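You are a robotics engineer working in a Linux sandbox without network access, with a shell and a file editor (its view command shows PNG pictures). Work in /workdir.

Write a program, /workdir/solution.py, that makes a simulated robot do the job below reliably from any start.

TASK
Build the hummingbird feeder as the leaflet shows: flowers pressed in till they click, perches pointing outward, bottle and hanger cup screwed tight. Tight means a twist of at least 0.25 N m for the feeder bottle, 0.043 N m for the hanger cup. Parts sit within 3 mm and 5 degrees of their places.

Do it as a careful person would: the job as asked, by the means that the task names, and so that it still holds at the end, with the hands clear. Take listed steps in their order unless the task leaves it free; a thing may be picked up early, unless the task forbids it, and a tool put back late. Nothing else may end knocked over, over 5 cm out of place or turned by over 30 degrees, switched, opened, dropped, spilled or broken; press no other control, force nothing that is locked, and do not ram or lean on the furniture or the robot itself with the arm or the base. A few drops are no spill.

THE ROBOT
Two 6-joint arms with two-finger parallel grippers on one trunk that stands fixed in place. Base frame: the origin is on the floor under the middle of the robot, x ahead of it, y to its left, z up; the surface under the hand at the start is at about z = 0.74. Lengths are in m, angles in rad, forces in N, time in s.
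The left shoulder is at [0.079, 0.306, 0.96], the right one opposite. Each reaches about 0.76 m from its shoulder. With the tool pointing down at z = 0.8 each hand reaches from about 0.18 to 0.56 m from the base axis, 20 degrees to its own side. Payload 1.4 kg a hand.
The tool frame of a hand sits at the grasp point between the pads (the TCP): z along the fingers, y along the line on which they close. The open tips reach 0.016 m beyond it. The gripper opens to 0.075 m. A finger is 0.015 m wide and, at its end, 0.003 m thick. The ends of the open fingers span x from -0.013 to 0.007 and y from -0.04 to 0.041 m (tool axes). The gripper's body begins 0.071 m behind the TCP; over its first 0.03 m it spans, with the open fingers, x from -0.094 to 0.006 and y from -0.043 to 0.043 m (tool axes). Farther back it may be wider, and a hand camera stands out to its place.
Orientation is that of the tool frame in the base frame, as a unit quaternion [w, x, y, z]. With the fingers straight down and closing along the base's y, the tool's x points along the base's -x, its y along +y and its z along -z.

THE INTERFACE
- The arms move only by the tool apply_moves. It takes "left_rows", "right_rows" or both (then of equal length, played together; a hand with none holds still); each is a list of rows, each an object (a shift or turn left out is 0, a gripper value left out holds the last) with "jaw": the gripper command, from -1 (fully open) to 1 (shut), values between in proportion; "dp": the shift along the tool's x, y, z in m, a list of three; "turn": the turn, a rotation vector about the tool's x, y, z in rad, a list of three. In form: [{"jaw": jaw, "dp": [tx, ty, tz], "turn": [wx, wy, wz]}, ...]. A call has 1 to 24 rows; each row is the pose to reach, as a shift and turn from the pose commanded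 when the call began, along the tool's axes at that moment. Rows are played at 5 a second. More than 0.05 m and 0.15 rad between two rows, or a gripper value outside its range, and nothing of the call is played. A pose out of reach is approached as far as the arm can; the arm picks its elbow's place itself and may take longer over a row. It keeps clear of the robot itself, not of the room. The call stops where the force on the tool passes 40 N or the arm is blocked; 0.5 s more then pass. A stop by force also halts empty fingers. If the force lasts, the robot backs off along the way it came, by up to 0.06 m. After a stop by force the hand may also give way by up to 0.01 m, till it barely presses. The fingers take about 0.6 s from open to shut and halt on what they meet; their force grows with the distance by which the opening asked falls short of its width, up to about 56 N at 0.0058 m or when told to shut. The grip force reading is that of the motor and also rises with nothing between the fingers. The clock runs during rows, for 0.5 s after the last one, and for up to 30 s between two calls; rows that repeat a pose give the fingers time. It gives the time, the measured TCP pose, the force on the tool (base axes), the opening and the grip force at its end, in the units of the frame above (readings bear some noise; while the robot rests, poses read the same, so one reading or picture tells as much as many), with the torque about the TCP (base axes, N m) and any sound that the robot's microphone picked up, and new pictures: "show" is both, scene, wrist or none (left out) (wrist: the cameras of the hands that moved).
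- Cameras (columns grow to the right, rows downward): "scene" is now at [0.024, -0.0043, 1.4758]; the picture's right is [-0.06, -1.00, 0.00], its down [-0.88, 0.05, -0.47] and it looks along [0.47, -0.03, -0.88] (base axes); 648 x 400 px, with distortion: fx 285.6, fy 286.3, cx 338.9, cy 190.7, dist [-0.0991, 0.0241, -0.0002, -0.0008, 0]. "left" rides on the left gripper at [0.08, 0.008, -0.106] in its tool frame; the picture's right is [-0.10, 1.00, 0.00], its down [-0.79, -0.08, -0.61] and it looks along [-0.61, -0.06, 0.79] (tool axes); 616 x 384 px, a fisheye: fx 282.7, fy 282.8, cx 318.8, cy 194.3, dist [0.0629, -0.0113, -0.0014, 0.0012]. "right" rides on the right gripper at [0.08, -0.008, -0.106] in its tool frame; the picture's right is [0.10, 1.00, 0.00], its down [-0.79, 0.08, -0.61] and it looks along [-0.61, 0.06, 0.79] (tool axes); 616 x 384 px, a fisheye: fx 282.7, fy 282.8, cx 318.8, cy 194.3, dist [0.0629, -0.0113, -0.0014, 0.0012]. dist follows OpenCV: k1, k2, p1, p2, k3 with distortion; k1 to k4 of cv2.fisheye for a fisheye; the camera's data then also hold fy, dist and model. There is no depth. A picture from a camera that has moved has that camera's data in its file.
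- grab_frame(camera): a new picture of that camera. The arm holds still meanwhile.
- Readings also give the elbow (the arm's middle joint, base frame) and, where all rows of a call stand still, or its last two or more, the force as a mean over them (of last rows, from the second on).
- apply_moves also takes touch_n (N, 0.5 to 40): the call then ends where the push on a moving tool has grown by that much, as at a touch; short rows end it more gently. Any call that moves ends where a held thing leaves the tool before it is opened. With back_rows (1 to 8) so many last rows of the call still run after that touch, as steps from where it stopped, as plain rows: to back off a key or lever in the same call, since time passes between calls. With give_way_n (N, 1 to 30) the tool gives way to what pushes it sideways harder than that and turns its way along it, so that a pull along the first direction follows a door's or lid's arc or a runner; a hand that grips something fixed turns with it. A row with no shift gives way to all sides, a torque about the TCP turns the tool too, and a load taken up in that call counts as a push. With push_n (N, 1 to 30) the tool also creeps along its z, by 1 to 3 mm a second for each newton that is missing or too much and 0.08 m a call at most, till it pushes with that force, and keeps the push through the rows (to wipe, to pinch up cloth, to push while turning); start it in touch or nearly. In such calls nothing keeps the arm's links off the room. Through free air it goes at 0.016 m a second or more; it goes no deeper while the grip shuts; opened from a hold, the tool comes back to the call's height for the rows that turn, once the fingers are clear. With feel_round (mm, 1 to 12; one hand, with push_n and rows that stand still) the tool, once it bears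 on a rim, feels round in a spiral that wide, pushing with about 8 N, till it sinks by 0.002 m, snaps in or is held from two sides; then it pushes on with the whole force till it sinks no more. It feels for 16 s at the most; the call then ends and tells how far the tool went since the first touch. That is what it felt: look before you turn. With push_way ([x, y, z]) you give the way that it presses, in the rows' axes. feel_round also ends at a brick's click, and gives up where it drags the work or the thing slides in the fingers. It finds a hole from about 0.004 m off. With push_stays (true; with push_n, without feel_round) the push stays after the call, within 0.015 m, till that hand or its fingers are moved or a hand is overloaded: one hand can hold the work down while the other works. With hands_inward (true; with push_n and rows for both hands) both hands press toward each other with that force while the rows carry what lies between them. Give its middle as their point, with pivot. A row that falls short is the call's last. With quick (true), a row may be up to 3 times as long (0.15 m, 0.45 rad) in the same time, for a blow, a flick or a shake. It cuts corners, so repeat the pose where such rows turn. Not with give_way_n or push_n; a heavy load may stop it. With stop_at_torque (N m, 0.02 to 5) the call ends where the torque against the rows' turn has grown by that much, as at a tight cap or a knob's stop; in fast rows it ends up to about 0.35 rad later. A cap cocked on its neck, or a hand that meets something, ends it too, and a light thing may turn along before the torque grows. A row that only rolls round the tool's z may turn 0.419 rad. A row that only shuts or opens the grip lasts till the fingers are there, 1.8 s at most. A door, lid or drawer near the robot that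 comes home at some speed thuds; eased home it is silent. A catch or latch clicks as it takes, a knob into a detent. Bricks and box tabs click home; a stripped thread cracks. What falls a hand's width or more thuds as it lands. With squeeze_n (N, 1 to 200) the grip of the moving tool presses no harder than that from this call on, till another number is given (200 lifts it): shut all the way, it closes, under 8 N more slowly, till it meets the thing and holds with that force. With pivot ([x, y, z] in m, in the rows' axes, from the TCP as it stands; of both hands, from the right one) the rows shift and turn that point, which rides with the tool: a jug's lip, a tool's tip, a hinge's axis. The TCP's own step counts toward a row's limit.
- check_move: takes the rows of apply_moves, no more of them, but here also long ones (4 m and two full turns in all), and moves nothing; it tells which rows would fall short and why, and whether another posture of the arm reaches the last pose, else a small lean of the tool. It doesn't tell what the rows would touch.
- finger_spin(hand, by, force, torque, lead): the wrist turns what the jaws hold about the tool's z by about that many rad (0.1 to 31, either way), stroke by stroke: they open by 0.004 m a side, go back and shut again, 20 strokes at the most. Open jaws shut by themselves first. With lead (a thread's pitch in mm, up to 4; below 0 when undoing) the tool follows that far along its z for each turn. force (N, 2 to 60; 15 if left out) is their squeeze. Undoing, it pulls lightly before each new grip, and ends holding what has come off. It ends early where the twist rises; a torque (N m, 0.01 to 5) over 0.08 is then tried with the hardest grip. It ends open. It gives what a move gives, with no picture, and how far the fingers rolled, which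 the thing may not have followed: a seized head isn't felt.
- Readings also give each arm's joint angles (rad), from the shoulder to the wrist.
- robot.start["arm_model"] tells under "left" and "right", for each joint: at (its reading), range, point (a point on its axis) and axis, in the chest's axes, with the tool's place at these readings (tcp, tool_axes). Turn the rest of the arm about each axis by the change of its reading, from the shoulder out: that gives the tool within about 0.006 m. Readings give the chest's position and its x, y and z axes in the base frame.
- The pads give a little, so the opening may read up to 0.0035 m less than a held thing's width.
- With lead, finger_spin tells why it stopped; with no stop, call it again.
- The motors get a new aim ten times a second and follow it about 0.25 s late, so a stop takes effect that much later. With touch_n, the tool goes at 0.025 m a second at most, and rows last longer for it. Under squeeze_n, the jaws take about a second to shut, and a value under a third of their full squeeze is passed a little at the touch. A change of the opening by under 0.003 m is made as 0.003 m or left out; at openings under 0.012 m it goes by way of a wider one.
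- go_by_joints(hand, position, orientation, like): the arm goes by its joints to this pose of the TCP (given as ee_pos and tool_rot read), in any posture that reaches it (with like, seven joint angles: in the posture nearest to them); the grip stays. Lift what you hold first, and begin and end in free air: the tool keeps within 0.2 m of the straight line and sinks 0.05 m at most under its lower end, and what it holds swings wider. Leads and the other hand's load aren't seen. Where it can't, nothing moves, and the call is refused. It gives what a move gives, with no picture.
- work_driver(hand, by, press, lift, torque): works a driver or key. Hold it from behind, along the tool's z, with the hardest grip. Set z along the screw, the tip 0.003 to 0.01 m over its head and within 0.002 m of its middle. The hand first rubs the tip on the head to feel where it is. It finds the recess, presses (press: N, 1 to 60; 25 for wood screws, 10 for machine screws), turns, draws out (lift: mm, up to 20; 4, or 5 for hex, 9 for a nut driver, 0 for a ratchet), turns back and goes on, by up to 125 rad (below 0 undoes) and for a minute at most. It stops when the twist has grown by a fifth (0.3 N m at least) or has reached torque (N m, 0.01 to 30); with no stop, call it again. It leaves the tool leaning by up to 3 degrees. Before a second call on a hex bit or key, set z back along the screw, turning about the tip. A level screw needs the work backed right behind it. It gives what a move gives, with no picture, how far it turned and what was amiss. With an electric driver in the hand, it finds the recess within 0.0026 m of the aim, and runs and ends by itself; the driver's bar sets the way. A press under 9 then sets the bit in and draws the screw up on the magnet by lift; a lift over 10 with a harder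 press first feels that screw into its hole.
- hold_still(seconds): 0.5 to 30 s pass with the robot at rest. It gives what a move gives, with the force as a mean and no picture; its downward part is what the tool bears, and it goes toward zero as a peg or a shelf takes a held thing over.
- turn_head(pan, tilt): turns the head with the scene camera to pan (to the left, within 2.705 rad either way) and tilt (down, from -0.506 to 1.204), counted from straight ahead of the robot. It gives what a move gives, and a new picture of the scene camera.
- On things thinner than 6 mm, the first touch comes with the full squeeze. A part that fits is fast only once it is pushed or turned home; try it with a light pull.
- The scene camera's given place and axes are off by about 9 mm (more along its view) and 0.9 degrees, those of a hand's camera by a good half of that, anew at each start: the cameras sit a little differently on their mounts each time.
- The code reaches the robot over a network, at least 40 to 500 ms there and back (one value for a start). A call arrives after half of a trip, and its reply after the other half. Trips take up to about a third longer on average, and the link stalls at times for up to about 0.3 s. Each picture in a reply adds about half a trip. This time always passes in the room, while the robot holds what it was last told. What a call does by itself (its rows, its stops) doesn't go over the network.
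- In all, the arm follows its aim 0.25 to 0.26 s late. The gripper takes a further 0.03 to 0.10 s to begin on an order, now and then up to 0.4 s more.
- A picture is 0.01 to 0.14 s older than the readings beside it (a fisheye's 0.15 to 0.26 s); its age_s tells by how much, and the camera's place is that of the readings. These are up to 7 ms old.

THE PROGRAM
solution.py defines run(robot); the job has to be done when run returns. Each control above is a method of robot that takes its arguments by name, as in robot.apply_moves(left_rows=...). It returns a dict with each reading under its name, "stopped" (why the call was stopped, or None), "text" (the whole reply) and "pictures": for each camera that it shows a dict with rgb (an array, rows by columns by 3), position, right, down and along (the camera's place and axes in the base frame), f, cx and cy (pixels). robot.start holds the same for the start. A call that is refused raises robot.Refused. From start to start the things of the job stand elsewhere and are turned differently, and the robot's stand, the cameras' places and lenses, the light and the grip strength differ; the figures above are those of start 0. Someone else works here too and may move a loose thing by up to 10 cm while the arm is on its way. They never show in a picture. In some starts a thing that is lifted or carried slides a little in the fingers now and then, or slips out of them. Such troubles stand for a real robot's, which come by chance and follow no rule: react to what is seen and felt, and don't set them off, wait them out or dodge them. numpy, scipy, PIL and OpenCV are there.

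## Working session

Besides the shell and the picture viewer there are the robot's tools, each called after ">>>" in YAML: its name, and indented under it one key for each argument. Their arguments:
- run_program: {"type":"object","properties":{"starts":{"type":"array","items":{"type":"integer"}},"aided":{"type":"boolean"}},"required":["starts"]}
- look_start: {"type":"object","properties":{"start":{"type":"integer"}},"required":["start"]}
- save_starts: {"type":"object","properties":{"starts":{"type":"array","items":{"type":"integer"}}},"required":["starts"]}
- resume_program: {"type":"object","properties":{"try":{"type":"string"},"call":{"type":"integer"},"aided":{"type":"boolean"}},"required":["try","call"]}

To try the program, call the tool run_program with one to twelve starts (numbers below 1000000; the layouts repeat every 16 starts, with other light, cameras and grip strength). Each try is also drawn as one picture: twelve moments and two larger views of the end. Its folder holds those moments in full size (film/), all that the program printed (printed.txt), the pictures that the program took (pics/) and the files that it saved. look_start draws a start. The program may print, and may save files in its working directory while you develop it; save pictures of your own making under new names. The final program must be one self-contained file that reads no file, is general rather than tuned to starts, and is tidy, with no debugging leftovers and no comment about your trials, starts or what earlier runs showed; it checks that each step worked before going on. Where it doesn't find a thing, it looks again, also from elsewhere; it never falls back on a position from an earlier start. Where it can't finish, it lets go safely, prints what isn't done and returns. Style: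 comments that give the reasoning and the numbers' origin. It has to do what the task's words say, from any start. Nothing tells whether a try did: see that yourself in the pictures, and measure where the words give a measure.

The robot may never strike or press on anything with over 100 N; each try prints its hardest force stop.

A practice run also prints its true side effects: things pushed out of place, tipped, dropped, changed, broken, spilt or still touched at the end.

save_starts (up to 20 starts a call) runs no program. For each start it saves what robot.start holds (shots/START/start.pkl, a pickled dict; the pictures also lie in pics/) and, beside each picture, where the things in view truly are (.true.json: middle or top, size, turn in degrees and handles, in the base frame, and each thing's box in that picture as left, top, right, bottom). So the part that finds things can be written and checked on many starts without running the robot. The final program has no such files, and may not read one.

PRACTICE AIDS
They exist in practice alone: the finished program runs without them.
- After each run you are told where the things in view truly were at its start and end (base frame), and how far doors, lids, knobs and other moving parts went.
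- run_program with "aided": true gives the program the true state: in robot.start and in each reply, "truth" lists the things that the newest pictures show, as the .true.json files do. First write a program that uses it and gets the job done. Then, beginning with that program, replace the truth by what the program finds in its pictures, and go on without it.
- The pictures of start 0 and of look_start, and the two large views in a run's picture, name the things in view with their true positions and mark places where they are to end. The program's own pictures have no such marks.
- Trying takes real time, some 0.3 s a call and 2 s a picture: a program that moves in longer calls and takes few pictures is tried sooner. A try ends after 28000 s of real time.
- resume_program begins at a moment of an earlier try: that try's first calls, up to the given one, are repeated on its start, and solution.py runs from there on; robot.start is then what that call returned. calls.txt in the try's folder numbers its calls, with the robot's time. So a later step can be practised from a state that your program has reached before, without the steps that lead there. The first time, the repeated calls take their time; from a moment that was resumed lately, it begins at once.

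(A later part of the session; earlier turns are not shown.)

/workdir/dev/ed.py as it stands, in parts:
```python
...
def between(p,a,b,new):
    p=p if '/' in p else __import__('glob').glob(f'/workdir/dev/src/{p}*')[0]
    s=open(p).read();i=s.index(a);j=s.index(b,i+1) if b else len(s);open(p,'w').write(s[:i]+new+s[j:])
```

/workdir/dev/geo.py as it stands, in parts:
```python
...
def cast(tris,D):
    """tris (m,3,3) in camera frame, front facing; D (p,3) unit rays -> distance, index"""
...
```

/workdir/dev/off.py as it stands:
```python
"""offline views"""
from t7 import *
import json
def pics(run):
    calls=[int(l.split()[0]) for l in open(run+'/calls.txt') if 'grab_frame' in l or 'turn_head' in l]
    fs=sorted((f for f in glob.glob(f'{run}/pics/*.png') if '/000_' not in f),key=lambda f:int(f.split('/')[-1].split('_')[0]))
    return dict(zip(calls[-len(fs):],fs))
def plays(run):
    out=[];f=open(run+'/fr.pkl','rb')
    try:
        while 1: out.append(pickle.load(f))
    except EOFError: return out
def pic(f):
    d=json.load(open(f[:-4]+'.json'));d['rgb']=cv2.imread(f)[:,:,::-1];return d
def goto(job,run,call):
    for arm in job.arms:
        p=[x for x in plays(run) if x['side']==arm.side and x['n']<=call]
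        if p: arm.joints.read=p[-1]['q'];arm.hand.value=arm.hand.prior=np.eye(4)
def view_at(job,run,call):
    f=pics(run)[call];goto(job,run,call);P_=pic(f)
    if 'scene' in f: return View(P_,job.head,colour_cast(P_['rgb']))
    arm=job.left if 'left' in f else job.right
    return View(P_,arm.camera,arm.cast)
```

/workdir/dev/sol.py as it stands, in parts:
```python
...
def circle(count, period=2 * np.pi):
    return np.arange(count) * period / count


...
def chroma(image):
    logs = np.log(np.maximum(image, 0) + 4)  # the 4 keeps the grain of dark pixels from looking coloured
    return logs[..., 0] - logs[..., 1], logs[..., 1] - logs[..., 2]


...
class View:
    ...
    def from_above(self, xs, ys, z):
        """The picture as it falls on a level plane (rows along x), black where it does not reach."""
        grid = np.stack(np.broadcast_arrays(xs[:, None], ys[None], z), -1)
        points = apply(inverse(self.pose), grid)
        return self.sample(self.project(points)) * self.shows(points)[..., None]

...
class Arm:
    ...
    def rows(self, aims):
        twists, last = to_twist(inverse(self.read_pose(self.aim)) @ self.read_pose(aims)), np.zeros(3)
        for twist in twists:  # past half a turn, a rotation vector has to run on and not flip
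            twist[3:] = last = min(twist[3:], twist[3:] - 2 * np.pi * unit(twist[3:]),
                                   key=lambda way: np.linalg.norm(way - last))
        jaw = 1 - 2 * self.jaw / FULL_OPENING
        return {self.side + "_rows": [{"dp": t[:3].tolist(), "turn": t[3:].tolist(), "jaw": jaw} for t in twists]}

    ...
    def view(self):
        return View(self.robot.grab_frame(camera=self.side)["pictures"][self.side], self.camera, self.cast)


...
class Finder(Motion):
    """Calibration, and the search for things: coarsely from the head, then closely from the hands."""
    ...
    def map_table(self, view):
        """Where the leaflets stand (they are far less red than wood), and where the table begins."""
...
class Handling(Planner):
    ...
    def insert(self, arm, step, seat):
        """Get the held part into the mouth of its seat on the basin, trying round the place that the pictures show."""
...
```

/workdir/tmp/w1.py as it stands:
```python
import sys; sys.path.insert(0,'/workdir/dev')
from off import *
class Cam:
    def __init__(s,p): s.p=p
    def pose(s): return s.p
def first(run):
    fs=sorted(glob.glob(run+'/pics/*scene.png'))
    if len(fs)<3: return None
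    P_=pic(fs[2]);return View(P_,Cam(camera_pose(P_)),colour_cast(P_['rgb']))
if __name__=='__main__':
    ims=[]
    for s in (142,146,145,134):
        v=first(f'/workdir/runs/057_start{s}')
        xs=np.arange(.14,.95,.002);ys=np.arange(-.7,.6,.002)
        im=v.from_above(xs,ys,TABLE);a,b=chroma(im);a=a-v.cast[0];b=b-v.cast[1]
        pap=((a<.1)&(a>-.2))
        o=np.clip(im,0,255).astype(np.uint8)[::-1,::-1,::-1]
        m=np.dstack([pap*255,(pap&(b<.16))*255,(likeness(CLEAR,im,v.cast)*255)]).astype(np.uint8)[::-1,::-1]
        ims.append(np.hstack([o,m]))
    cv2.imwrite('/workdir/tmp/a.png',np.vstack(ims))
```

View /workdir/tmp/a.png

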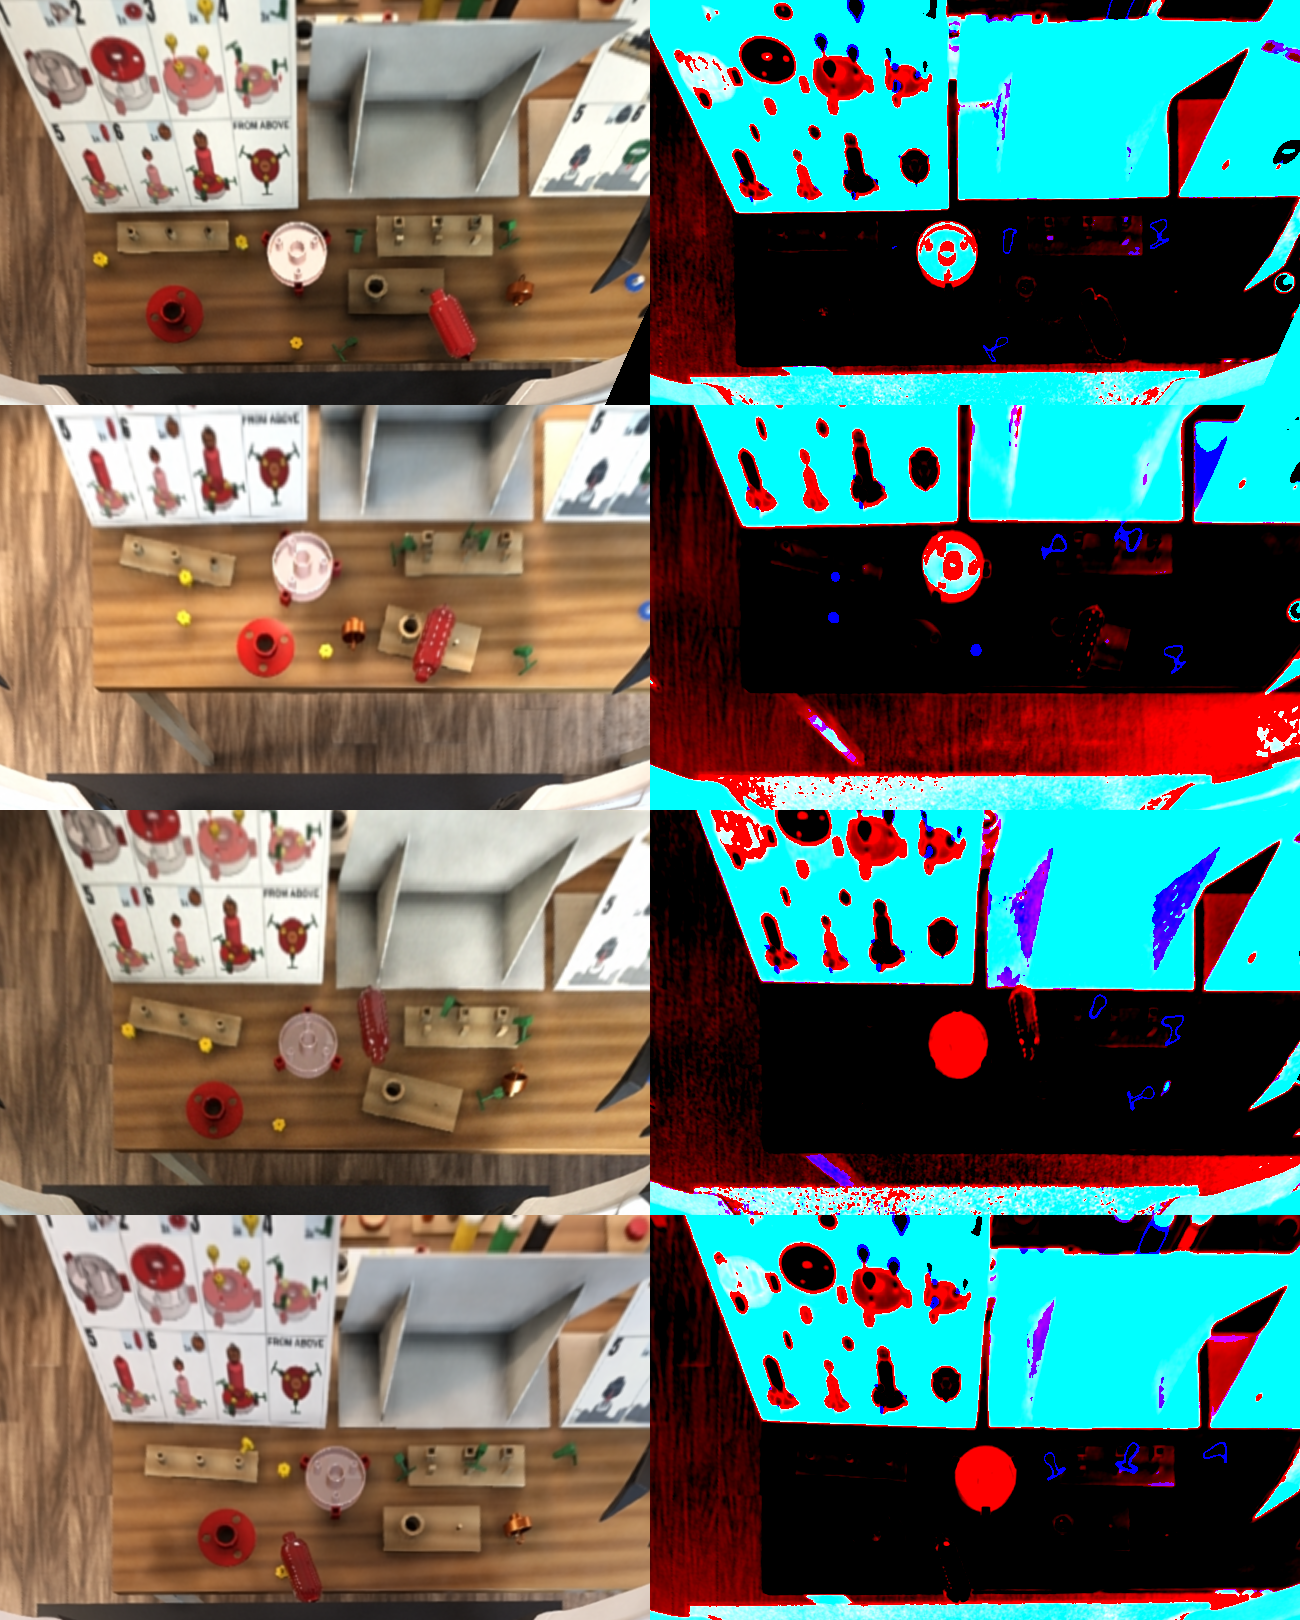

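```bash
cd /workdir/tmp/m; cat > ../w2.py <<'EOF'
import sys; sys.path.insert(0,'/workdir/dev');sys.path.insert(0,'/workdir/tmp')
from w1 import *
def new(view):
    xs = np.arange(0.14, 0.95, 0.004)
    a = chroma(view.from_above(xs, WALL_YS, TABLE))[0] - view.cast[0]
    paper = np.cumsum((a < 0.1) & (a > -0.2) & (xs[:, None] > 0.4), 0)
    span = 20
    step, xs = paper[2 * span:] - 2 * paper[span:-span] + paper[:-2 * span], xs[span:-span]
    row = xs[step[:, abs(WALL_YS) < 0.35].sum(1).argmax()]
    step[abs(xs - row) > 0.05] = 0
    seen = step.max(0) > 0.6 * span
    feet = np.interp(WALL_YS, WALL_YS[seen], xs[step.argmax(0)][seen], right=9.0)
    return ndimage.minimum_filter1d(ndimage.median_filter(feet, 3), 3),row,seen
seenS=set();ims=[]
for run in sorted(glob.glob('/workdir/runs/0[2345]*_start*'),reverse=True):
    s=int(run.split('start')[1])
    if s in seenS: continue
    if not open(run+'/calls.txt').readline().strip().endswith('turn_head'): continue
    try: v=first(run)
    except Exception as e: v=None
    if v is None: continue
    seenS.add(s)
    j=types.SimpleNamespace();Finder.map_table(j,v)
    w,row,seen=new(v);m=np.median(w[abs(WALL_YS)<.35]);fin=w<5
    d=w-j.wall
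    print(run[-12:],'row %.3f med %.3f old %.3f range %.3f %.3f left end %.2f (old %.2f) unseen %d'%(row,m,j.edge+.335,w[fin].min()-row,w[fin].max()-row,WALL_YS[fin].max(),WALL_YS[j.wall<5].max(),(~seen&fin).sum()),'diff',[(round(WALL_YS[i],2),round(d[i],2)) for i in np.flatnonzero((abs(d)>.012)&(WALL_YS>-.62))][:7])
EOF
OMP_NUM_THREADS=1 python3 ../w2.py | sed 's/np.float64//g' | cut -c1-210
```

```text
058_start146 row 0.712 med 0.712 old 0.712 range -0.008 0.048 left end 0.46 (old 0.50) unseen 12 diff [((0.0), (0.15)), ((0.02), (0.15)), ((0.04), (0.15)), ((0.06), (0.14)), ((0.16), (-0.15)), ((0.38), (-0.1)),
058_start145 row 0.596 med 0.596 old 0.596 range -0.020 0.048 left end 0.42 (old 0.50) unseen 11 diff [((0.34), (-0.06)), ((0.36), (-0.06)), ((0.38), (-0.06)), ((0.4), (-0.05)), ((0.42), (-0.02)), ((0.44), (8.2
058_start142 row 0.528 med 0.532 old 0.524 range -0.048 0.048 left end 0.48 (old 0.58) unseen 14 diff [((-0.5), (-0.02)), ((-0.48), (-0.02)), ((-0.46), (-0.02)), ((-0.44), (-0.02)), ((-0.06), (0.14)), ((-0.04),
057_start147 row 0.652 med 0.652 old 0.652 range -0.016 0.044 left end 0.36 (old 0.42) unseen 8 diff [((0.06), (-0.02)), ((0.08), (-0.02)), ((0.1), (-0.02)), ((0.12), (-0.02)), ((0.3), (-0.04)), ((0.32), (-0.04
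057_start144 row 0.624 med 0.624 old 0.624 range -0.012 0.048 left end 0.40 (old 0.48) unseen 9 diff [((0.12), (-0.09)), ((0.34), (-0.05)), ((0.36), (-0.05)), ((0.38), (-0.04)), ((0.42), (8.27)), ((0.44), (8.21
057_start143 row 0.632 med 0.632 old 0.632 range -0.016 0.048 left end 0.42 (old 0.48) unseen 9 diff [((0.38), (-0.01)), ((0.42), (-0.02)), ((0.44), (8.25)), ((0.46), (8.19)), ((0.48), (8.14))]
057_start141 row 0.648 med 0.648 old 0.648 range -0.016 0.040 left end 0.44 (old 0.52) unseen 9 diff [((0.16), (-0.1)), ((0.38), (-0.04)), ((0.4), (-0.04)), ((0.42), (-0.04)), ((0.46), (8.26)), ((0.48), (8.21))
057_start140 row 0.668 med 0.668 old 0.668 range -0.044 0.048 left end 0.44 (old 0.50) unseen 10 diff [((0.16), (-0.16)), ((0.38), (-0.04)), ((0.4), (-0.04)), ((0.42), (-0.04)), ((0.46), (8.22)), ((0.48), (8.16
057_start139 row 0.552 med 0.552 old 0.552 range -0.016 0.036 left end 0.50 (old 0.58) unseen 12 diff [((-0.44), (-0.2)), ((0.22), (-0.13)), ((0.44), (-0.03)), ((0.46), (-0.03)), ((0.48), (-0.02)), ((0.52), (8.
057_start137 row 0.500 med 0.500 old 0.500 range -0.037 0.036 left end 0.34 (old 0.46) unseen 15 diff [((-0.16), (0.06)), ((-0.14), (0.07)), ((-0.12), (0.07)), ((-0.1), (0.06)), ((0.06), (-0.14)), ((0.28), (-0.
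057_start135 row 0.648 med 0.648 old 0.648 range -0.019 0.036 left end 0.52 (old 0.58) unseen 8 diff [((0.22), (-0.02)), ((0.24), (-0.02)), ((0.26), (-0.02)), ((0.28), (-0.02)), ((0.46), (-0.03)), ((0.48), (-0.
057_start134 row 0.524 med 0.522 old 0.524 range -0.024 0.048 left end 0.42 (old 0.52) unseen 13 diff [((-0.52), (-0.16)), ((0.12), (-0.14)), ((0.34), (-0.02)), ((0.36), (-0.02)), ((0.38), (-0.02)), ((0.42), (-
054_start138 row 0.592 med 0.592 old 0.592 range -0.016 0.048 left end 0.40 (old 0.46) unseen 12 diff [((0.1), (-0.14)), ((0.32), (-0.06)), ((0.34), (-0.06)), ((0.36), (-0.06)), ((0.38), (-0.05)), ((0.4), (-0.0
054_start136 row 0.472 med 0.476 old 0.476 range -0.032 0.048 left end 0.44 (old 0.58) unseen 9 diff [((-0.48), (-0.01)), ((-0.06), (-0.01)), ((0.38), (-0.05)), ((0.4), (-0.04)), ((0.42), (-0.04)), ((0.46), (8.
054_start133 row 0.528 med 0.529 old 0.532 range -0.024 0.044 left end 0.30 (old 0.38) unseen 8 diff [((0.24), (-0.04)), ((0.26), (-0.04)), ((0.28), (-0.04)), ((0.32), (8.35)), ((0.34), (8.28)), ((0.36), (8.21)
054_start132 row 0.684 med 0.684 old 0.688 range -0.012 0.048 left end 0.42 (old 0.46) unseen 11 diff [((0.12), (-0.15)), ((0.34), (-0.02)), ((0.36), (-0.02)), ((0.38), (-0.02)), ((0.42), (-0.02)), ((0.44), (8.
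054_start131 row 0.644 med 0.644 old 0.648 range -0.016 0.024 left end 0.36 (old 0.42) unseen 9 diff [((0.08), (-0.17)), ((0.3), (-0.02)), ((0.32), (-0.02)), ((0.34), (-0.02)), ((0.38), (8.27)), ((0.4), (8.2)),
054_start130 row 0.664 med 0.664 old 0.664 range -0.021 0.048 left end 0.48 (old 0.54) unseen 12 diff [((0.16), (-0.01)), ((0.18), (-0.15)), ((0.2), (-0.02)), ((0.22), (-0.02)), ((0.24), (-0.02)), ((0.4), (-0.0
054_start129 row 0.592 med 0.592 old 0.596 range -0.012 0.048 left end 0.40 (old 0.48) unseen 10 diff [((0.36), (-0.02)), ((0.4), (-0.02)), ((0.42), (8.29)), ((0.44), (8.24)), ((0.46), (8.19)), ((0.48), (8.14))
054_start128 row 0.620 med 0.620 old 0.620 range -0.012 0.044 left end 0.40 (old 0.48) unseen 8 diff [((0.12), (-0.08)), ((0.34), (-0.04)), ((0.36), (-0.04)), ((0.38), (-0.04)), ((0.42), (8.28)), ((0.44), (8.22
054_start127 row 0.612 med 0.612 old 0.612 range -0.016 0.040 left end 0.38 (old 0.46) unseen 10 diff [((0.1), (-0.16)), ((0.32), (-0.04)), ((0.34), (-0.04)), ((0.36), (-0.04)), ((0.4), (8.29)), ((0.42), (8.23)
054_start126 row 0.524 med 0.524 old 0.524 range -0.018 0.048 left end 0.46 (old 0.58) unseen 10 diff [((0.0), (-0.02)), ((0.08), (-0.02)), ((0.16), (-0.08)), ((0.38), (-0.04)), ((0.4), (-0.04)), ((0.42), (-0.0
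054_start125 row 0.652 med 0.652 old 0.652 range -0.012 0.036 left end 0.44 (old 0.52) unseen 10 diff [((0.16), (-0.16)), ((0.38), (-0.03)), ((0.4), (-0.03)), ((0.42), (-0.03)), ((0.46), (8.26)), ((0.48), (8.21
054_start124 row 0.692 med 0.692 old 0.696 range -0.016 0.036 left end 0.46 (old 0.52) unseen 11 diff [((0.18), (-0.16)), ((0.4), (-0.03)), ((0.42), (-0.03)), ((0.44), (-0.03)), ((0.48), (8.22)), ((0.5), (8.16)
053_start123 row 0.528 med 0.528 old 0.528 range -0.048 0.048 left end 0.52 (old 0.58) unseen 11 diff [((0.44), (-0.03)), ((0.46), (-0.03)), ((0.48), (-0.03)), ((0.52), (-0.03)), ((0.54), (8.36)), ((0.56), (8.3
053_start121 row 0.500 med 0.500 old 0.500 range -0.020 0.032 left end 0.34 (old 0.46) unseen 9 diff [((0.28), (-0.03)), ((0.3), (-0.03)), ((0.32), (-0.03)), ((0.36), (8.42)), ((0.38), (8.36)), ((0.4), (8.3)), 
053_start120 row 0.484 med 0.484 old 0.488 range -0.032 0.048 left end 0.48 (old 0.58) unseen 11 diff [((-0.04), (-0.01)), ((0.18), (-0.14)), ((0.4), (-0.02)), ((0.42), (-0.02)), ((0.44), (-0.02)), ((0.48), (-0
053_start119 row 0.648 med 0.644 old 0.644 range -0.014 0.048 left end 0.50 (old 0.58) unseen 9 diff [((0.22), (-0.14)), ((0.44), (-0.04)), ((0.46), (-0.04)), ((0.48), (-0.04)), ((0.52), (8.26)), ((0.54), (8.21
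053_start118 row 0.528 med 0.528 old 0.528 range -0.016 0.048 left end 0.40 (old 0.50) unseen 10 diff [((0.12), (-0.15)), ((0.34), (-0.02)), ((0.36), (-0.02)), ((0.38), (-0.02)), ((0.42), (8.37)), ((0.44), (8.3
053_start117 row 0.528 med 0.528 old 0.528 range -0.024 0.048 left end 0.30 (old 0.38) unseen 10 diff [((0.24), (-0.06)), ((0.26), (-0.06)), ((0.28), (-0.06)), ((0.3), (-0.01)), ((0.32), (8.34)), ((0.34), (8.27
053_start116 row 0.680 med 0.680 old 0.680 range -0.021 0.048 left end 0.40 (old 0.44) unseen 8 diff [((0.1), (-0.02)), ((0.12), (-0.02)), ((0.14), (-0.02)), ((0.16), (-0.02)), ((0.34), (-0.05)), ((0.36), (-0.0
053_start115 row 0.620 med 0.620 old 0.620 range -0.016 0.028 left end 0.34 (old 0.40) unseen 8 diff [((0.06), (-0.14)), ((0.28), (-0.03)), ((0.3), (-0.03)), ((0.32), (-0.03)), ((0.36), (8.29)), ((0.38), (8.22)
053_start114 row 0.680 med 0.676 old 0.680 range -0.024 0.048 left end 0.46 (old 0.52) unseen 11 diff [((0.14), (-0.02)), ((0.16), (-0.14)), ((0.18), (-0.02)), ((0.2), (-0.02)), ((0.22), (-0.02)), ((0.38), (-0.
053_start113 row 0.572 med 0.572 old 0.572 range -0.014 0.048 left end 0.42 (old 0.52) unseen 9 diff [((0.14), (-0.16)), ((0.36), (-0.04)), ((0.38), (-0.04)), ((0.4), (-0.04)), ((0.44), (8.32)), ((0.46), (8.27)
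053_start112 row 0.648 med 0.648 old 0.648 range -0.013 0.048 left end 0.38 (old 0.44) unseen 8 diff [((0.08), (-0.01)), ((0.1), (-0.02)), ((0.12), (-0.02)), ((0.14), (-0.02)), ((0.32), (-0.05)), ((0.34), (-0.0
053_start111 row 0.612 med 0.612 old 0.612 range -0.016 0.024 left end 0.36 (old 0.44) unseen 11 diff [((0.1), (-0.13)), ((0.3), (-0.06)), ((0.32), (-0.07)), ((0.34), (-0.06)), ((0.36), (-0.06)), ((0.38), (8.3)
051_start107 row 0.548 med 0.548 old 0.548 range -0.016 0.048 left end 0.52 (old 0.58) unseen 8 diff [((0.46), (-0.05)), ((0.48), (-0.04)), ((0.5), (-0.04)), ((0.54), (8.36)), ((0.56), (8.32)), ((0.58), (8.29))
050_start101 row 0.532 med 0.532 old 0.532 range -0.018 0.048 left end 0.32 (old 0.40) unseen 10 diff [((0.26), (-0.04)), ((0.28), (-0.04)), ((0.3), (-0.04)), ((0.34), (8.35)), ((0.36), (8.28)), ((0.38), (8.21)
/049_start99 row 0.624 med 0.624 old 0.624 range -0.020 0.032 left end 0.34 (old 0.40) unseen 8 diff [((0.06), (-0.16)), ((0.28), (-0.03)), ((0.3), (-0.03)), ((0.32), (-0.03)), ((0.36), (8.27)), ((0.38), (8.21)
/049_start97 row 0.584 med 0.580 old 0.580 range -0.020 0.048 left end 0.42 (old 0.50) unseen 11 diff [((-0.5), (-0.01)), ((0.12), (-0.14)), ((0.34), (-0.03)), ((0.36), (-0.03)), ((0.38), (-0.03)), ((0.42), (-0
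049_start110 row 0.532 med 0.532 old 0.532 range -0.020 0.040 left end 0.46 (old 0.58) unseen 9 diff [((0.4), (-0.04)), ((0.42), (-0.04)), ((0.44), (-0.04)), ((0.48), (8.38)), ((0.5), (8.34)), ((0.52), (8.31)),
049_start109 row 0.660 med 0.660 old 0.660 range -0.012 0.048 left end 0.48 (old 0.54) unseen 11 diff [((0.18), (-0.09)), ((0.4), (-0.06)), ((0.42), (-0.06)), ((0.44), (-0.05)), ((0.46), (-0.05)), ((0.48), (-0.
049_start108 row 0.696 med 0.695 old 0.696 range -0.024 0.048 left end 0.48 (old 0.52) unseen 11 diff [((0.18), (-0.15)), ((0.4), (-0.02)), ((0.42), (-0.02)), ((0.44), (-0.02)), ((0.48), (-0.02)), ((0.5), (8.18
049_start105 row 0.504 med 0.504 old 0.504 range -0.048 0.048 left end 0.36 (old 0.48) unseen 9 diff [((0.06), (-0.14)), ((0.38), (8.39)), ((0.4), (8.34)), ((0.42), (8.28)), ((0.44), (8.23)), ((0.46), (8.18)), 
049_start104 row 0.472 med 0.472 old 0.468 range -0.032 0.040 left end 0.46 (old 0.58) unseen 12 diff [((-0.62), (0.05)), ((-0.38), (0.11)), ((-0.36), (0.11)), ((-0.34), (0.11)), ((-0.32), (0.11)), ((0.02), (-0
049_start103 row 0.628 med 0.628 old 0.628 range -0.016 0.048 left end 0.50 (old 0.58) unseen 13 diff [((0.2), (-0.12)), ((0.42), (-0.02)), ((0.44), (-0.02)), ((0.46), (-0.02)), ((0.5), (-0.02)), ((0.52), (8.26
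049_start102 row 0.524 med 0.524 old 0.524 range -0.020 0.048 left end 0.42 (old 0.52) unseen 12 diff [((-0.52), (-0.16)), ((0.38), (-0.01)), ((0.42), (-0.02)), ((0.44), (8.35)), ((0.46), (8.3)), ((0.48), (8.24
049_start100 row 0.696 med 0.696 old 0.696 range -0.008 0.048 left end 0.40 (old 0.44) unseen 9 diff [((0.12), (-0.09)), ((0.34), (-0.05)), ((0.36), (-0.05)), ((0.38), (-0.05)), ((0.42), (8.2)), ((0.44), (8.14)
/048_start98 row 0.708 med 0.708 old 0.708 range -0.036 0.032 left end 0.46 (old 0.52) unseen 8 diff [((0.16), (-0.02)), ((0.18), (-0.02)), ((0.2), (-0.02)), ((0.22), (-0.02)), ((0.4), (-0.03)), ((0.42), (-0.03
/048_start96 row 0.604 med 0.604 old 0.604 range -0.020 0.036 left end 0.38 (old 0.46) unseen 9 diff [((-0.06), (0.02)), ((0.1), (-0.15)), ((0.32), (-0.03)), ((0.34), (-0.03)), ((0.36), (-0.03)), ((0.4), (8.3))
/048_start95 row 0.644 med 0.644 old 0.644 range -0.020 0.028 left end 0.40 (old 0.46) unseen 11 diff [((0.12), (-0.17)), ((0.34), (-0.02)), ((0.36), (-0.02)), ((0.38), (-0.02)), ((0.42), (8.27)), ((0.44), (8.2
/048_start94 row 0.516 med 0.516 old 0.516 range -0.016 0.048 left end 0.48 (old 0.58) unseen 10 diff [((-0.46), (-0.01)), ((0.18), (-0.13)), ((0.42), (-0.05)), ((0.44), (-0.05)), ((0.46), (-0.04)), ((0.5), (8.
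/048_start93 row 0.644 med 0.640 old 0.644 range -0.016 0.028 left end 0.46 (old 0.54) unseen 8 diff [((0.18), (-0.15)), ((0.4), (-0.03)), ((0.42), (-0.03)), ((0.44), (-0.03)), ((0.48), (8.28)), ((0.5), (8.23))
/048_start92 row 0.676 med 0.676 old 0.688 range -0.016 0.048 left end 0.48 (old 0.54) unseen 11 diff [((0.18), (-0.14)), ((0.44), (-0.02)), ((0.48), (-0.02)), ((0.5), (8.2)), ((0.52), (8.16)), ((0.54), (8.13))
/048_start91 row 0.536 med 0.536 old 0.536 range -0.048 0.048 left end 0.52 (old 0.58) unseen 9 diff [((0.46), (-0.05)), ((0.48), (-0.05)), ((0.5), (-0.04)), ((0.52), (-0.01)), ((0.54), (8.36)), ((0.56), (8.32)
/048_start89 row 0.480 med 0.480 old 0.480 range -0.040 0.048 left end 0.36 (old 0.50) unseen 10 diff [((0.3), (-0.05)), ((0.32), (-0.05)), ((0.34), (-0.05)), ((0.38), (8.42)), ((0.4), (8.37)), ((0.42), (8.31))
/048_start86 row 0.524 med 0.524 old 0.524 range -0.020 0.048 left end 0.40 (old 0.50) unseen 9 diff [((0.34), (-0.05)), ((0.36), (-0.05)), ((0.38), (-0.05)), ((0.4), (-0.02)), ((0.42), (8.36)), ((0.44), (8.3))
/048_start83 row 0.632 med 0.632 old 0.632 range -0.020 0.048 left end 0.36 (old 0.42) unseen 10 diff [((0.06), (-0.16)), ((0.36), (-0.02)), ((0.38), (8.23)), ((0.4), (8.17)), ((0.42), (8.13))]
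048_start122 row 0.588 med 0.584 old 0.584 range -0.035 0.044 left end 0.40 (old 0.48) unseen 9 diff [((-0.56), (-0.01)), ((-0.54), (-0.01)), ((-0.52), (-0.01)), ((-0.5), (-0.02)), ((0.12), (-0.09)), ((0.34), (
048_start106 row 0.600 med 0.600 old 0.600 range -0.008 0.028 left end 0.40 (old 0.50) unseen 9 diff [((0.12), (-0.13)), ((0.34), (-0.03)), ((0.36), (-0.03)), ((0.38), (-0.03)), ((0.42), (8.32)), ((0.44), (8.26
/047_start90 row 0.596 med 0.592 old 0.592 range -0.008 0.028 left end 0.40 (old 0.50) unseen 8 diff [((0.12), (-0.17)), ((0.34), (-0.03)), ((0.36), (-0.03)), ((0.38), (-0.03)), ((0.42), (8.32)), ((0.44), (8.27
/047_start88 row 0.484 med 0.486 old 0.488 range -0.048 0.048 left end 0.46 (old 0.58) unseen 9 diff [((0.4), (-0.04)), ((0.42), (-0.04)), ((0.44), (-0.04)), ((0.48), (8.42)), ((0.5), (8.38)), ((0.52), (8.34)),
/047_start87 row 0.644 med 0.644 old 0.644 range -0.020 0.048 left end 0.52 (old 0.58) unseen 10 diff [((0.22), (-0.13)), ((0.44), (-0.03)), ((0.46), (-0.03)), ((0.48), (-0.03)), ((0.52), (-0.02)), ((0.54), (8.
/047_start85 row 0.520 med 0.520 old 0.520 range -0.048 0.048 left end 0.30 (old 0.38) unseen 8 diff [((0.24), (-0.06)), ((0.26), (-0.06)), ((0.28), (-0.06)), ((0.3), (-0.02)), ((0.32), (8.34)), ((0.34), (8.27)
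/047_start84 row 0.684 med 0.684 old 0.684 range -0.020 0.032 left end 0.38 (old 0.44) unseen 10 diff [((0.1), (-0.17)), ((0.32), (-0.04)), ((0.34), (-0.04)), ((0.36), (-0.04)), ((0.4), (8.22)), ((0.42), (8.17)
/047_start82 row 0.676 med 0.672 old 0.676 range -0.021 0.040 left end 0.46 (old 0.52) unseen 8 diff [((0.16), (-0.02)), ((0.18), (-0.02)), ((0.2), (-0.02)), ((0.22), (-0.02)), ((0.4), (-0.05)), ((0.42), (-0.05
/047_start81 row 0.580 med 0.572 old 0.572 range -0.020 0.048 left end 0.40 (old 0.48) unseen 9 diff [((0.34), (-0.06)), ((0.36), (-0.06)), ((0.38), (-0.06)), ((0.4), (-0.02)), ((0.42), (8.3)), ((0.44), (8.25))
/047_start80 row 0.636 med 0.635 old 0.636 range -0.016 0.048 left end 0.40 (old 0.46) unseen 9 diff [((0.36), (-0.02)), ((0.4), (-0.02)), ((0.42), (8.24)), ((0.44), (8.18)), ((0.46), (8.13))]
/047_start79 row 0.632 med 0.630 old 0.632 range -0.016 0.048 left end 0.40 (old 0.46) unseen 11 diff [((0.1), (-0.15)), ((0.32), (-0.02)), ((0.34), (-0.02)), ((0.36), (-0.02)), ((0.4), (-0.03)), ((0.42), (8.24
/047_start78 row 0.508 med 0.512 old 0.512 range -0.016 0.048 left end 0.48 (old 0.58) unseen 9 diff [((0.18), (-0.15)), ((0.4), (-0.03)), ((0.42), (-0.03)), ((0.44), (-0.03)), ((0.48), (-0.02)), ((0.5), (8.38)
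/047_start77 row 0.616 med 0.616 old 0.616 range -0.020 0.044 left end 0.46 (old 0.52) unseen 10 diff [((0.18), (-0.08)), ((0.4), (-0.04)), ((0.42), (-0.04)), ((0.44), (-0.04)), ((0.48), (8.29)), ((0.5), (8.24)
/047_start76 row 0.680 med 0.680 old 0.680 range -0.020 0.048 left end 0.46 (old 0.50) unseen 12 diff [((0.18), (-0.09)), ((0.38), (-0.06)), ((0.4), (-0.06)), ((0.42), (-0.06)), ((0.44), (-0.05)), ((0.46), (-0.
/046_start75 row 0.508 med 0.508 old 0.508 range -0.020 0.048 left end 0.50 (old 0.58) unseen 12 diff [((-0.42), (-0.19)), ((0.22), (-0.07)), ((0.42), (-0.03)), ((0.44), (-0.03)), ((0.46), (-0.03)), ((0.5), (-0
/046_start74 row 0.608 med 0.604 old 0.604 range -0.007 0.048 left end 0.42 (old 0.50) unseen 11 diff [((0.12), (-0.17)), ((0.34), (-0.02)), ((0.36), (-0.02)), ((0.38), (-0.02)), ((0.42), (-0.02)), ((0.44), (8.
/046_start73 row 0.480 med 0.477 old 0.480 range -0.028 0.044 left end 0.36 (old 0.50) unseen 10 diff [((0.3), (-0.05)), ((0.32), (-0.05)), ((0.34), (-0.04)), ((0.38), (8.42)), ((0.4), (8.37)), ((0.42), (8.32))
/046_start72 row 0.456 med 0.456 old 0.468 range -0.032 0.048 left end 0.46 (old 0.58) unseen 8 diff [((0.18), (-0.13)), ((0.4), (-0.04)), ((0.42), (-0.04)), ((0.44), (-0.04)), ((0.48), (8.45)), ((0.5), (8.42))
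/046_start71 row 0.640 med 0.640 old 0.640 range -0.016 0.048 left end 0.52 (old 0.58) unseen 11 diff [((0.22), (-0.13)), ((0.44), (-0.06)), ((0.46), (-0.05)), ((0.48), (-0.05)), ((0.5), (-0.04)), ((0.52), (-0.
/046_start70 row 0.516 med 0.516 old 0.516 range -0.020 0.048 left end 0.40 (old 0.50) unseen 10 diff [((0.34), (-0.06)), ((0.36), (-0.05)), ((0.38), (-0.05)), ((0.4), (-0.03)), ((0.42), (8.35)), ((0.44), (8.3)
/046_start69 row 0.516 med 0.516 old 0.516 range -0.048 0.048 left end 0.30 (old 0.38) unseen 11 diff [((-0.62), (0.1)), ((-0.14), (-0.02)), ((-0.06), (-0.02)), ((0.02), (-0.11)), ((0.24), (-0.06)), ((0.26), (-
/046_start68 row 0.700 med 0.700 old 0.700 range -0.012 0.048 left end 0.42 (old 0.46) unseen 11 diff [((0.12), (-0.15)), ((0.36), (-0.06)), ((0.38), (-0.06)), ((0.4), (-0.06)), ((0.42), (-0.02)), ((0.44), (8.1
/046_start67 row 0.628 med 0.632 old 0.632 range -0.008 0.040 left end 0.36 (old 0.42) unseen 8 diff [((0.08), (-0.09)), ((0.3), (-0.04)), ((0.32), (-0.04)), ((0.34), (-0.04)), ((0.38), (8.27)), ((0.4), (8.21))
/046_start66 row 0.704 med 0.704 old 0.708 range -0.012 0.048 left end 0.48 (old 0.54) unseen 11 diff [((0.18), (-0.15)), ((0.42), (-0.05)), ((0.44), (-0.05)), ((0.46), (-0.05)), ((0.5), (8.2)), ((0.52), (8.15)
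/046_start65 row 0.596 med 0.592 old 0.592 range -0.022 0.048 left end 0.42 (old 0.50) unseen 8 diff [((0.36), (-0.05)), ((0.38), (-0.05)), ((0.4), (-0.05)), ((0.44), (8.3)), ((0.46), (8.24)), ((0.48), (8.19)),
/046_start64 row 0.620 med 0.620 old 0.620 range -0.020 0.048 left end 0.40 (old 0.46) unseen 8 diff [((0.36), (-0.02)), ((0.4), (-0.02)), ((0.42), (8.25)), ((0.44), (8.2)), ((0.46), (8.14))]
/037_start54 row 0.524 med 0.524 old 0.524 range -0.020 0.048 left end 0.40 (old 0.50) unseen 9 diff [((0.34), (-0.05)), ((0.36), (-0.05)), ((0.38), (-0.04)), ((0.4), (-0.02)), ((0.42), (8.36)), ((0.44), (8.3))
/037_start52 row 0.696 med 0.696 old 0.696 range -0.019 0.048 left end 0.40 (old 0.44) unseen 10 diff [((0.1), (-0.02)), ((0.12), (-0.02)), ((0.14), (-0.02)), ((0.16), (-0.02)), ((0.32), (-0.06)), ((0.34), (-0.
/037_start51 row 0.624 med 0.624 old 0.624 range -0.020 0.048 left end 0.36 (old 0.42) unseen 9 diff [((0.3), (-0.05)), ((0.32), (-0.05)), ((0.34), (-0.05)), ((0.38), (8.26)), ((0.4), (8.2)), ((0.42), (8.13))]
/037_start50 row 0.704 med 0.704 old 0.708 range -0.024 0.040 left end 0.48 (old 0.54) unseen 10 diff [((0.16), (-0.01)), ((0.18), (-0.14)), ((0.2), (-0.01)), ((0.22), (-0.01)), ((0.24), (-0.01)), ((0.42), (-0.
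/037_start49 row 0.600 med 0.596 old 0.596 range -0.016 0.048 left end 0.42 (old 0.50) unseen 10 diff [((0.12), (-0.16)), ((0.34), (-0.02)), ((0.36), (-0.02)), ((0.38), (-0.02)), ((0.42), (-0.03)), ((0.44), (8.
/037_start48 row 0.652 med 0.652 old 0.652 range -0.008 0.040 left end 0.40 (old 0.46) unseen 18 diff [((-0.48), (0.12)), ((-0.46), (0.12)), ((-0.44), (0.12)), ((-0.42), (0.12)), ((-0.4), (0.12)), ((-0.38), (0.
/020_start11 row 0.544 med 0.544 old 0.544 range -0.012 0.048 left end 0.52 (old 0.58) unseen 9 diff [((0.46), (-0.05)), ((0.48), (-0.04)), ((0.5), (-0.04)), ((0.54), (8.36)), ((0.56), (8.32)), ((0.58), (8.3))]
```

```bash
cd /workdir/tmp/m; cat > ../w2.py <<'EOF'
import sys; sys.path.insert(0,'/workdir/dev');sys.path.insert(0,'/workdir/tmp')
from w1 import *
def new(view):
    xs = np.arange(0.14, 0.95, 0.004)
    a = chroma(view.from_above(xs, WALL_YS, TABLE))[0] - view.cast[0]
    paper = np.cumsum((a < 0.1) & (a > -0.2) & (xs[:, None] > 0.36), 0)
    span = 20
    step, xs = paper[2 * span:] - 2 * paper[span:-span] + paper[:-2 * span], xs[span:-span]
    row = xs[step[:, abs(WALL_YS) < 0.35].sum(1).argmax()]
    step *= (abs(xs - row) < 0.04)[:, None] & (step == ndimage.maximum_filter1d(step, 3, 0))
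    seen = step.max(0) > 0.6 * span
    feet = np.interp(WALL_YS, WALL_YS[seen], xs[step.argmax(0)][seen], right=9.0)
    return ndimage.minimum_filter1d(ndimage.median_filter(feet, 3), 3),row,seen
if __name__=='__main__':
  seenS=set();ims=[];rows=[]
  for run in sorted(glob.glob('/workdir/runs/0[2345]*_start*'),reverse=True):
    s=int(run.split('start')[1])
    if s in seenS: continue
    if not open(run+'/calls.txt').readline().strip().endswith('turn_head'): continue
    try: v=first(run)
    except Exception as e: v=None
    if v is None: continue
    seenS.add(s)
    w,row,seen=new(v);fin=w<5;rows.append(row)
    bad=np.flatnonzero(fin&(abs(w-row)>.026)&(WALL_YS>-.6))
    if len(bad): print(s,'%.3f'%row,'end %.2f'%WALL_YS[fin].max(),' '.join('%.2f:%d'%(WALL_YS[i],(w[i]-row)*1e3) for i in bad[:8]))
    if s in (142,146,137,104,48,72,69,123):
        xs=np.arange(.3,.85,.002);ys=np.arange(-.7,.6,.002)
        o=np.ascontiguousarray(np.clip(v.from_above(xs,ys,TABLE),0,255).astype(np.uint8)[::-1,::-1,::-1])
        for y,x,k in zip(WALL_YS,w,seen):
            if x<5: cv2.circle(o,(int((.6-y)/.002),int((.85-x)/.002)),2,(255,0,0) if k else (0,255,0),-1)
        cv2.putText(o,str(s),(3,20),0,.7,(0,0,255),2);ims.append(o)
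  print(len(rows),min(rows),max(rows))
  cv2.imwrite('/workdir/tmp/a.png',np.vstack([np.hstack(ims[i:i+2]) for i in range(0,len(ims)//2*2,2)]))
EOF
OMP_NUM_THREADS=1 python3 ../w2.py | cut -c1-150
```

```text
139 0.552 end 0.50 0.50:36
137 0.500 end 0.34 0.34:36
135 0.648 end 0.52 0.52:36
134 0.524 end 0.40 0.40:28
136 0.472 end 0.42 0.00:-32 0.02:-32 0.04:-32 0.06:-32
126 0.524 end 0.44 0.44:36
125 0.652 end 0.44 0.44:36
124 0.692 end 0.46 0.46:36
123 0.528 end 0.50 0.50:36
121 0.500 end 0.34 0.34:32
120 0.484 end 0.46 0.02:-32 0.04:-32 0.06:-32 0.08:-32 0.46:32
115 0.620 end 0.34 0.34:28
99 0.624 end 0.34 0.34:32
97 0.584 end 0.40 0.40:28
104 0.484 end 0.46 0.46:28
98 0.708 end 0.46 -0.38:-36 -0.36:-36 -0.34:-36 0.46:32
96 0.604 end 0.38 0.38:36
95 0.644 end 0.40 0.40:28
93 0.644 end 0.46 0.46:28
122 0.588 end 0.38 -0.56:-29 -0.54:-29 -0.52:-29 -0.50:-29
106 0.600 end 0.40 0.40:28
90 0.596 end 0.40 0.40:28
88 0.484 end 0.44 0.02:-32 0.04:-32 0.06:-32 0.08:-32
84 0.684 end 0.38 0.38:32
78 0.508 end 0.46 -0.38:28 -0.36:28 -0.34:28 -0.32:28 0.46:28
72 0.460 end 0.44 0.02:-28 0.04:-36 0.06:-36 0.08:-36 0.10:-36
91 0.4600000000000003 0.7120000000000005
```

View /workdir/tmp/a.png

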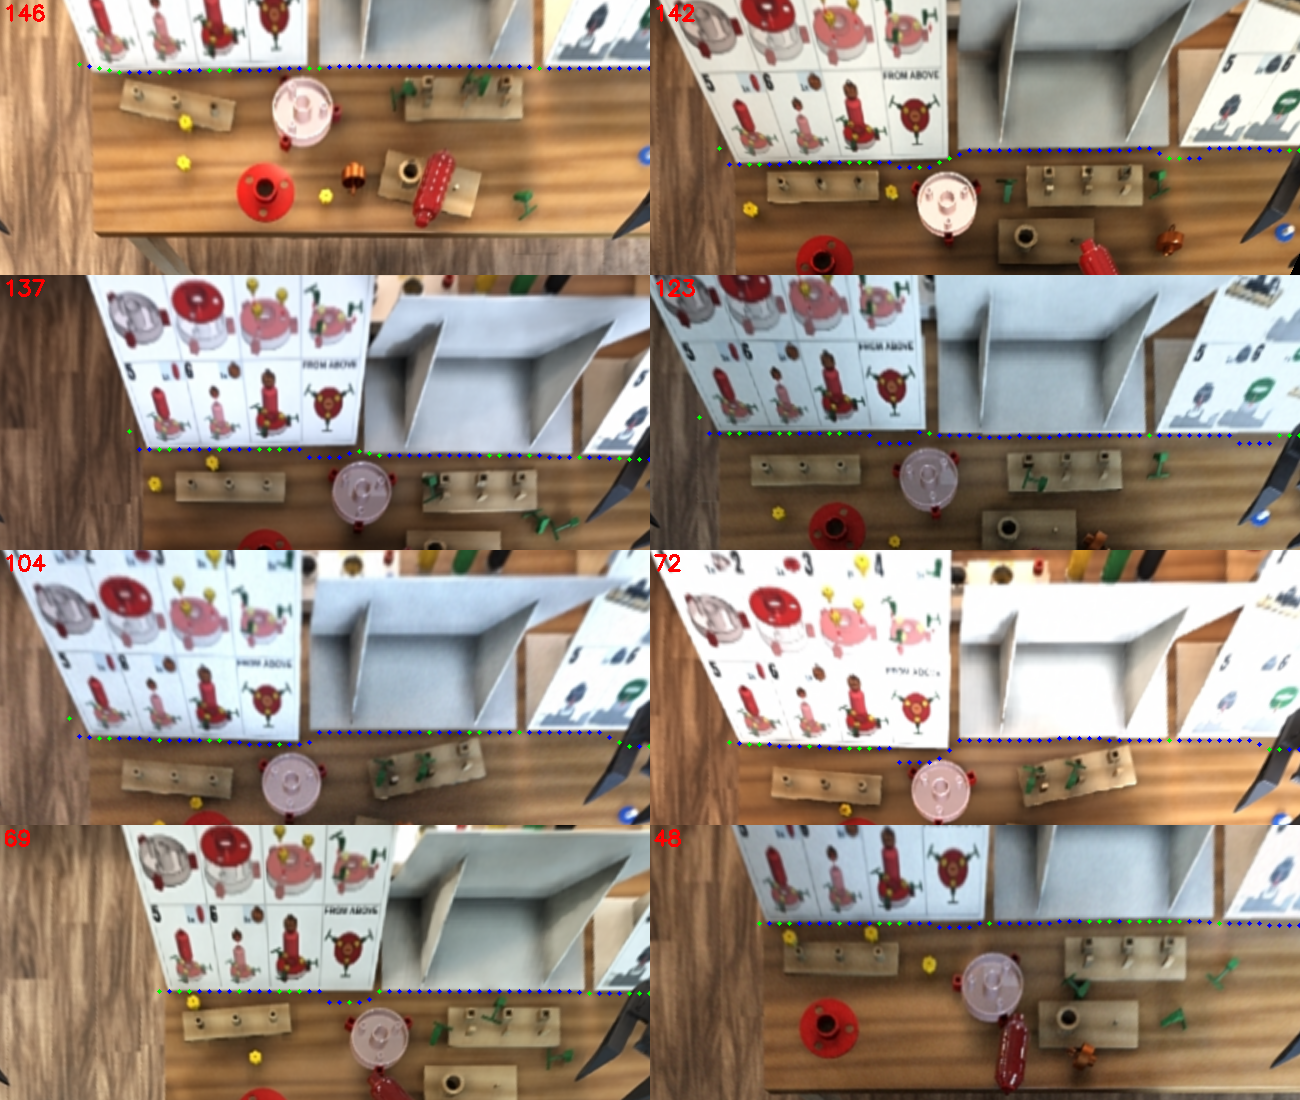

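```bash
cd /workdir/dev; cat ed.py; python3 - <<'EOF'
from ed import *
between('75','        xs = np.arange(0.14, 0.95, 0.004)','        self.wall = ndimage','''        xs, span = np.arange(0.28, 0.95, 0.004), 20  # the step from wood to paper is sought over 0.08 m each way
        a = chroma(view.from_above(xs, WALL_YS, TABLE))[0] - view.cast[0]
        paper = np.cumsum((a < 0.1) & (a > -0.2), 0)
        step, xs = paper[2 * span:] - 2 * paper[span:-span] + paper[:-2 * span], xs[span:-span]
        # In bright light the basin is as pale as paper.  But the leaflets stand in a row, to within 0.03 m.
        row = xs[step[:, abs(WALL_YS) < 0.35].sum(1).argmax()]
        step *= (abs(xs[:, None] - row) < 0.04) & (np.diff(paper, 2, 0)[span - 1:1 - span] > 0)
        seen = step.max(0) > 0.6 * span  # not where their drawings, or a hand, hide the paper
        feet = np.interp(WALL_YS, WALL_YS[seen], xs[step.argmax(0)][seen], right=9.0)
''')
EOF
sed -n 33,52p src/75*; cd /workdir/tmp/m; python3 - <<'EOF'
s=open('../w2.py').read()
a=s.index('def new(');b=s.index("if __name__")
s=s[:a]+'''def new(view):
    j=types.SimpleNamespace();Finder.map_table(j,view);return j.wall,j.edge+.335,j.wall<5
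'''+s[b:]
open('../w2.py','w').write(s)
EOF
OMP_NUM_THREADS=1 python3 ../w2.py | cut -c1-150 | awk 'NF!=5'
```

```text
def sub(p,a,b):
    p=p if '/' in p else '/workdir/dev/'+p if p.endswith('.py') else __import__('glob').glob(f'/workdir/dev/src/{p}*')[0]
    s=open(p).read();assert s.count(a)==1,(p,s.count(a),a);open(p,'w').write(s.replace(a,b))
def between(p,a,b,new):
    p=p if '/' in p else __import__('glob').glob(f'/workdir/dev/src/{p}*')[0]
    s=open(p).read();i=s.index(a);j=s.index(b,i+1) if b else len(s);open(p,'w').write(s[:i]+new+s[j:])
        return arm

    def map_table(self, view):
        """Where the leaflets stand (they are far less red than wood), and where the table begins."""
        xs, span = np.arange(0.28, 0.95, 0.004), 20  # the step from wood to paper is sought over 0.08 m each way
        a = chroma(view.from_above(xs, WALL_YS, TABLE))[0] - view.cast[0]
        paper = np.cumsum((a < 0.1) & (a > -0.2), 0)
        step, xs = paper[2 * span:] - 2 * paper[span:-span] + paper[:-2 * span], xs[span:-span]
        # In bright light the basin is as pale as paper.  But the leaflets stand in a row, to within 0.03 m.
        row = xs[step[:, abs(WALL_YS) < 0.35].sum(1).argmax()]
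        step *= (abs(xs[:, None] - row) < 0.04) & (np.diff(paper, 2, 0)[span - 1:1 - span] > 0)
        seen = step.max(0) > 0.6 * span  # not where their drawings, or a hand, hide the paper
        feet = np.interp(WALL_YS, WALL_YS[seen], xs[step.argmax(0)][seen], right=9.0)
        self.wall = ndimage.minimum_filter1d(ndimage.median_filter(feet, 3), 3)
        # The floor can have the table's colour, so the edge is counted from the leaflets, 0.335 m behind it.
        self.edge = min(np.median(self.wall[abs(WALL_YS) < 0.35]), 0.75) - 0.335

    def calibrate(self):
        """Both hands look at the basin from many sides, which shows the errors of their joints and cameras."""
        for view in self.overviews():
98 0.708 end 0.46 -0.38:-36 -0.36:-36 -0.34:-36 0.46:32
122 0.596 end 0.38 -0.60:-32 -0.58:-32 -0.56:-28 -0.54:-28 -0.52:-28 -0.50:-26
50 0.708 end 0.46 -0.36:-28 -0.34:-28 -0.32:-28
91 0.4560000000000002 0.7120000000000004
```

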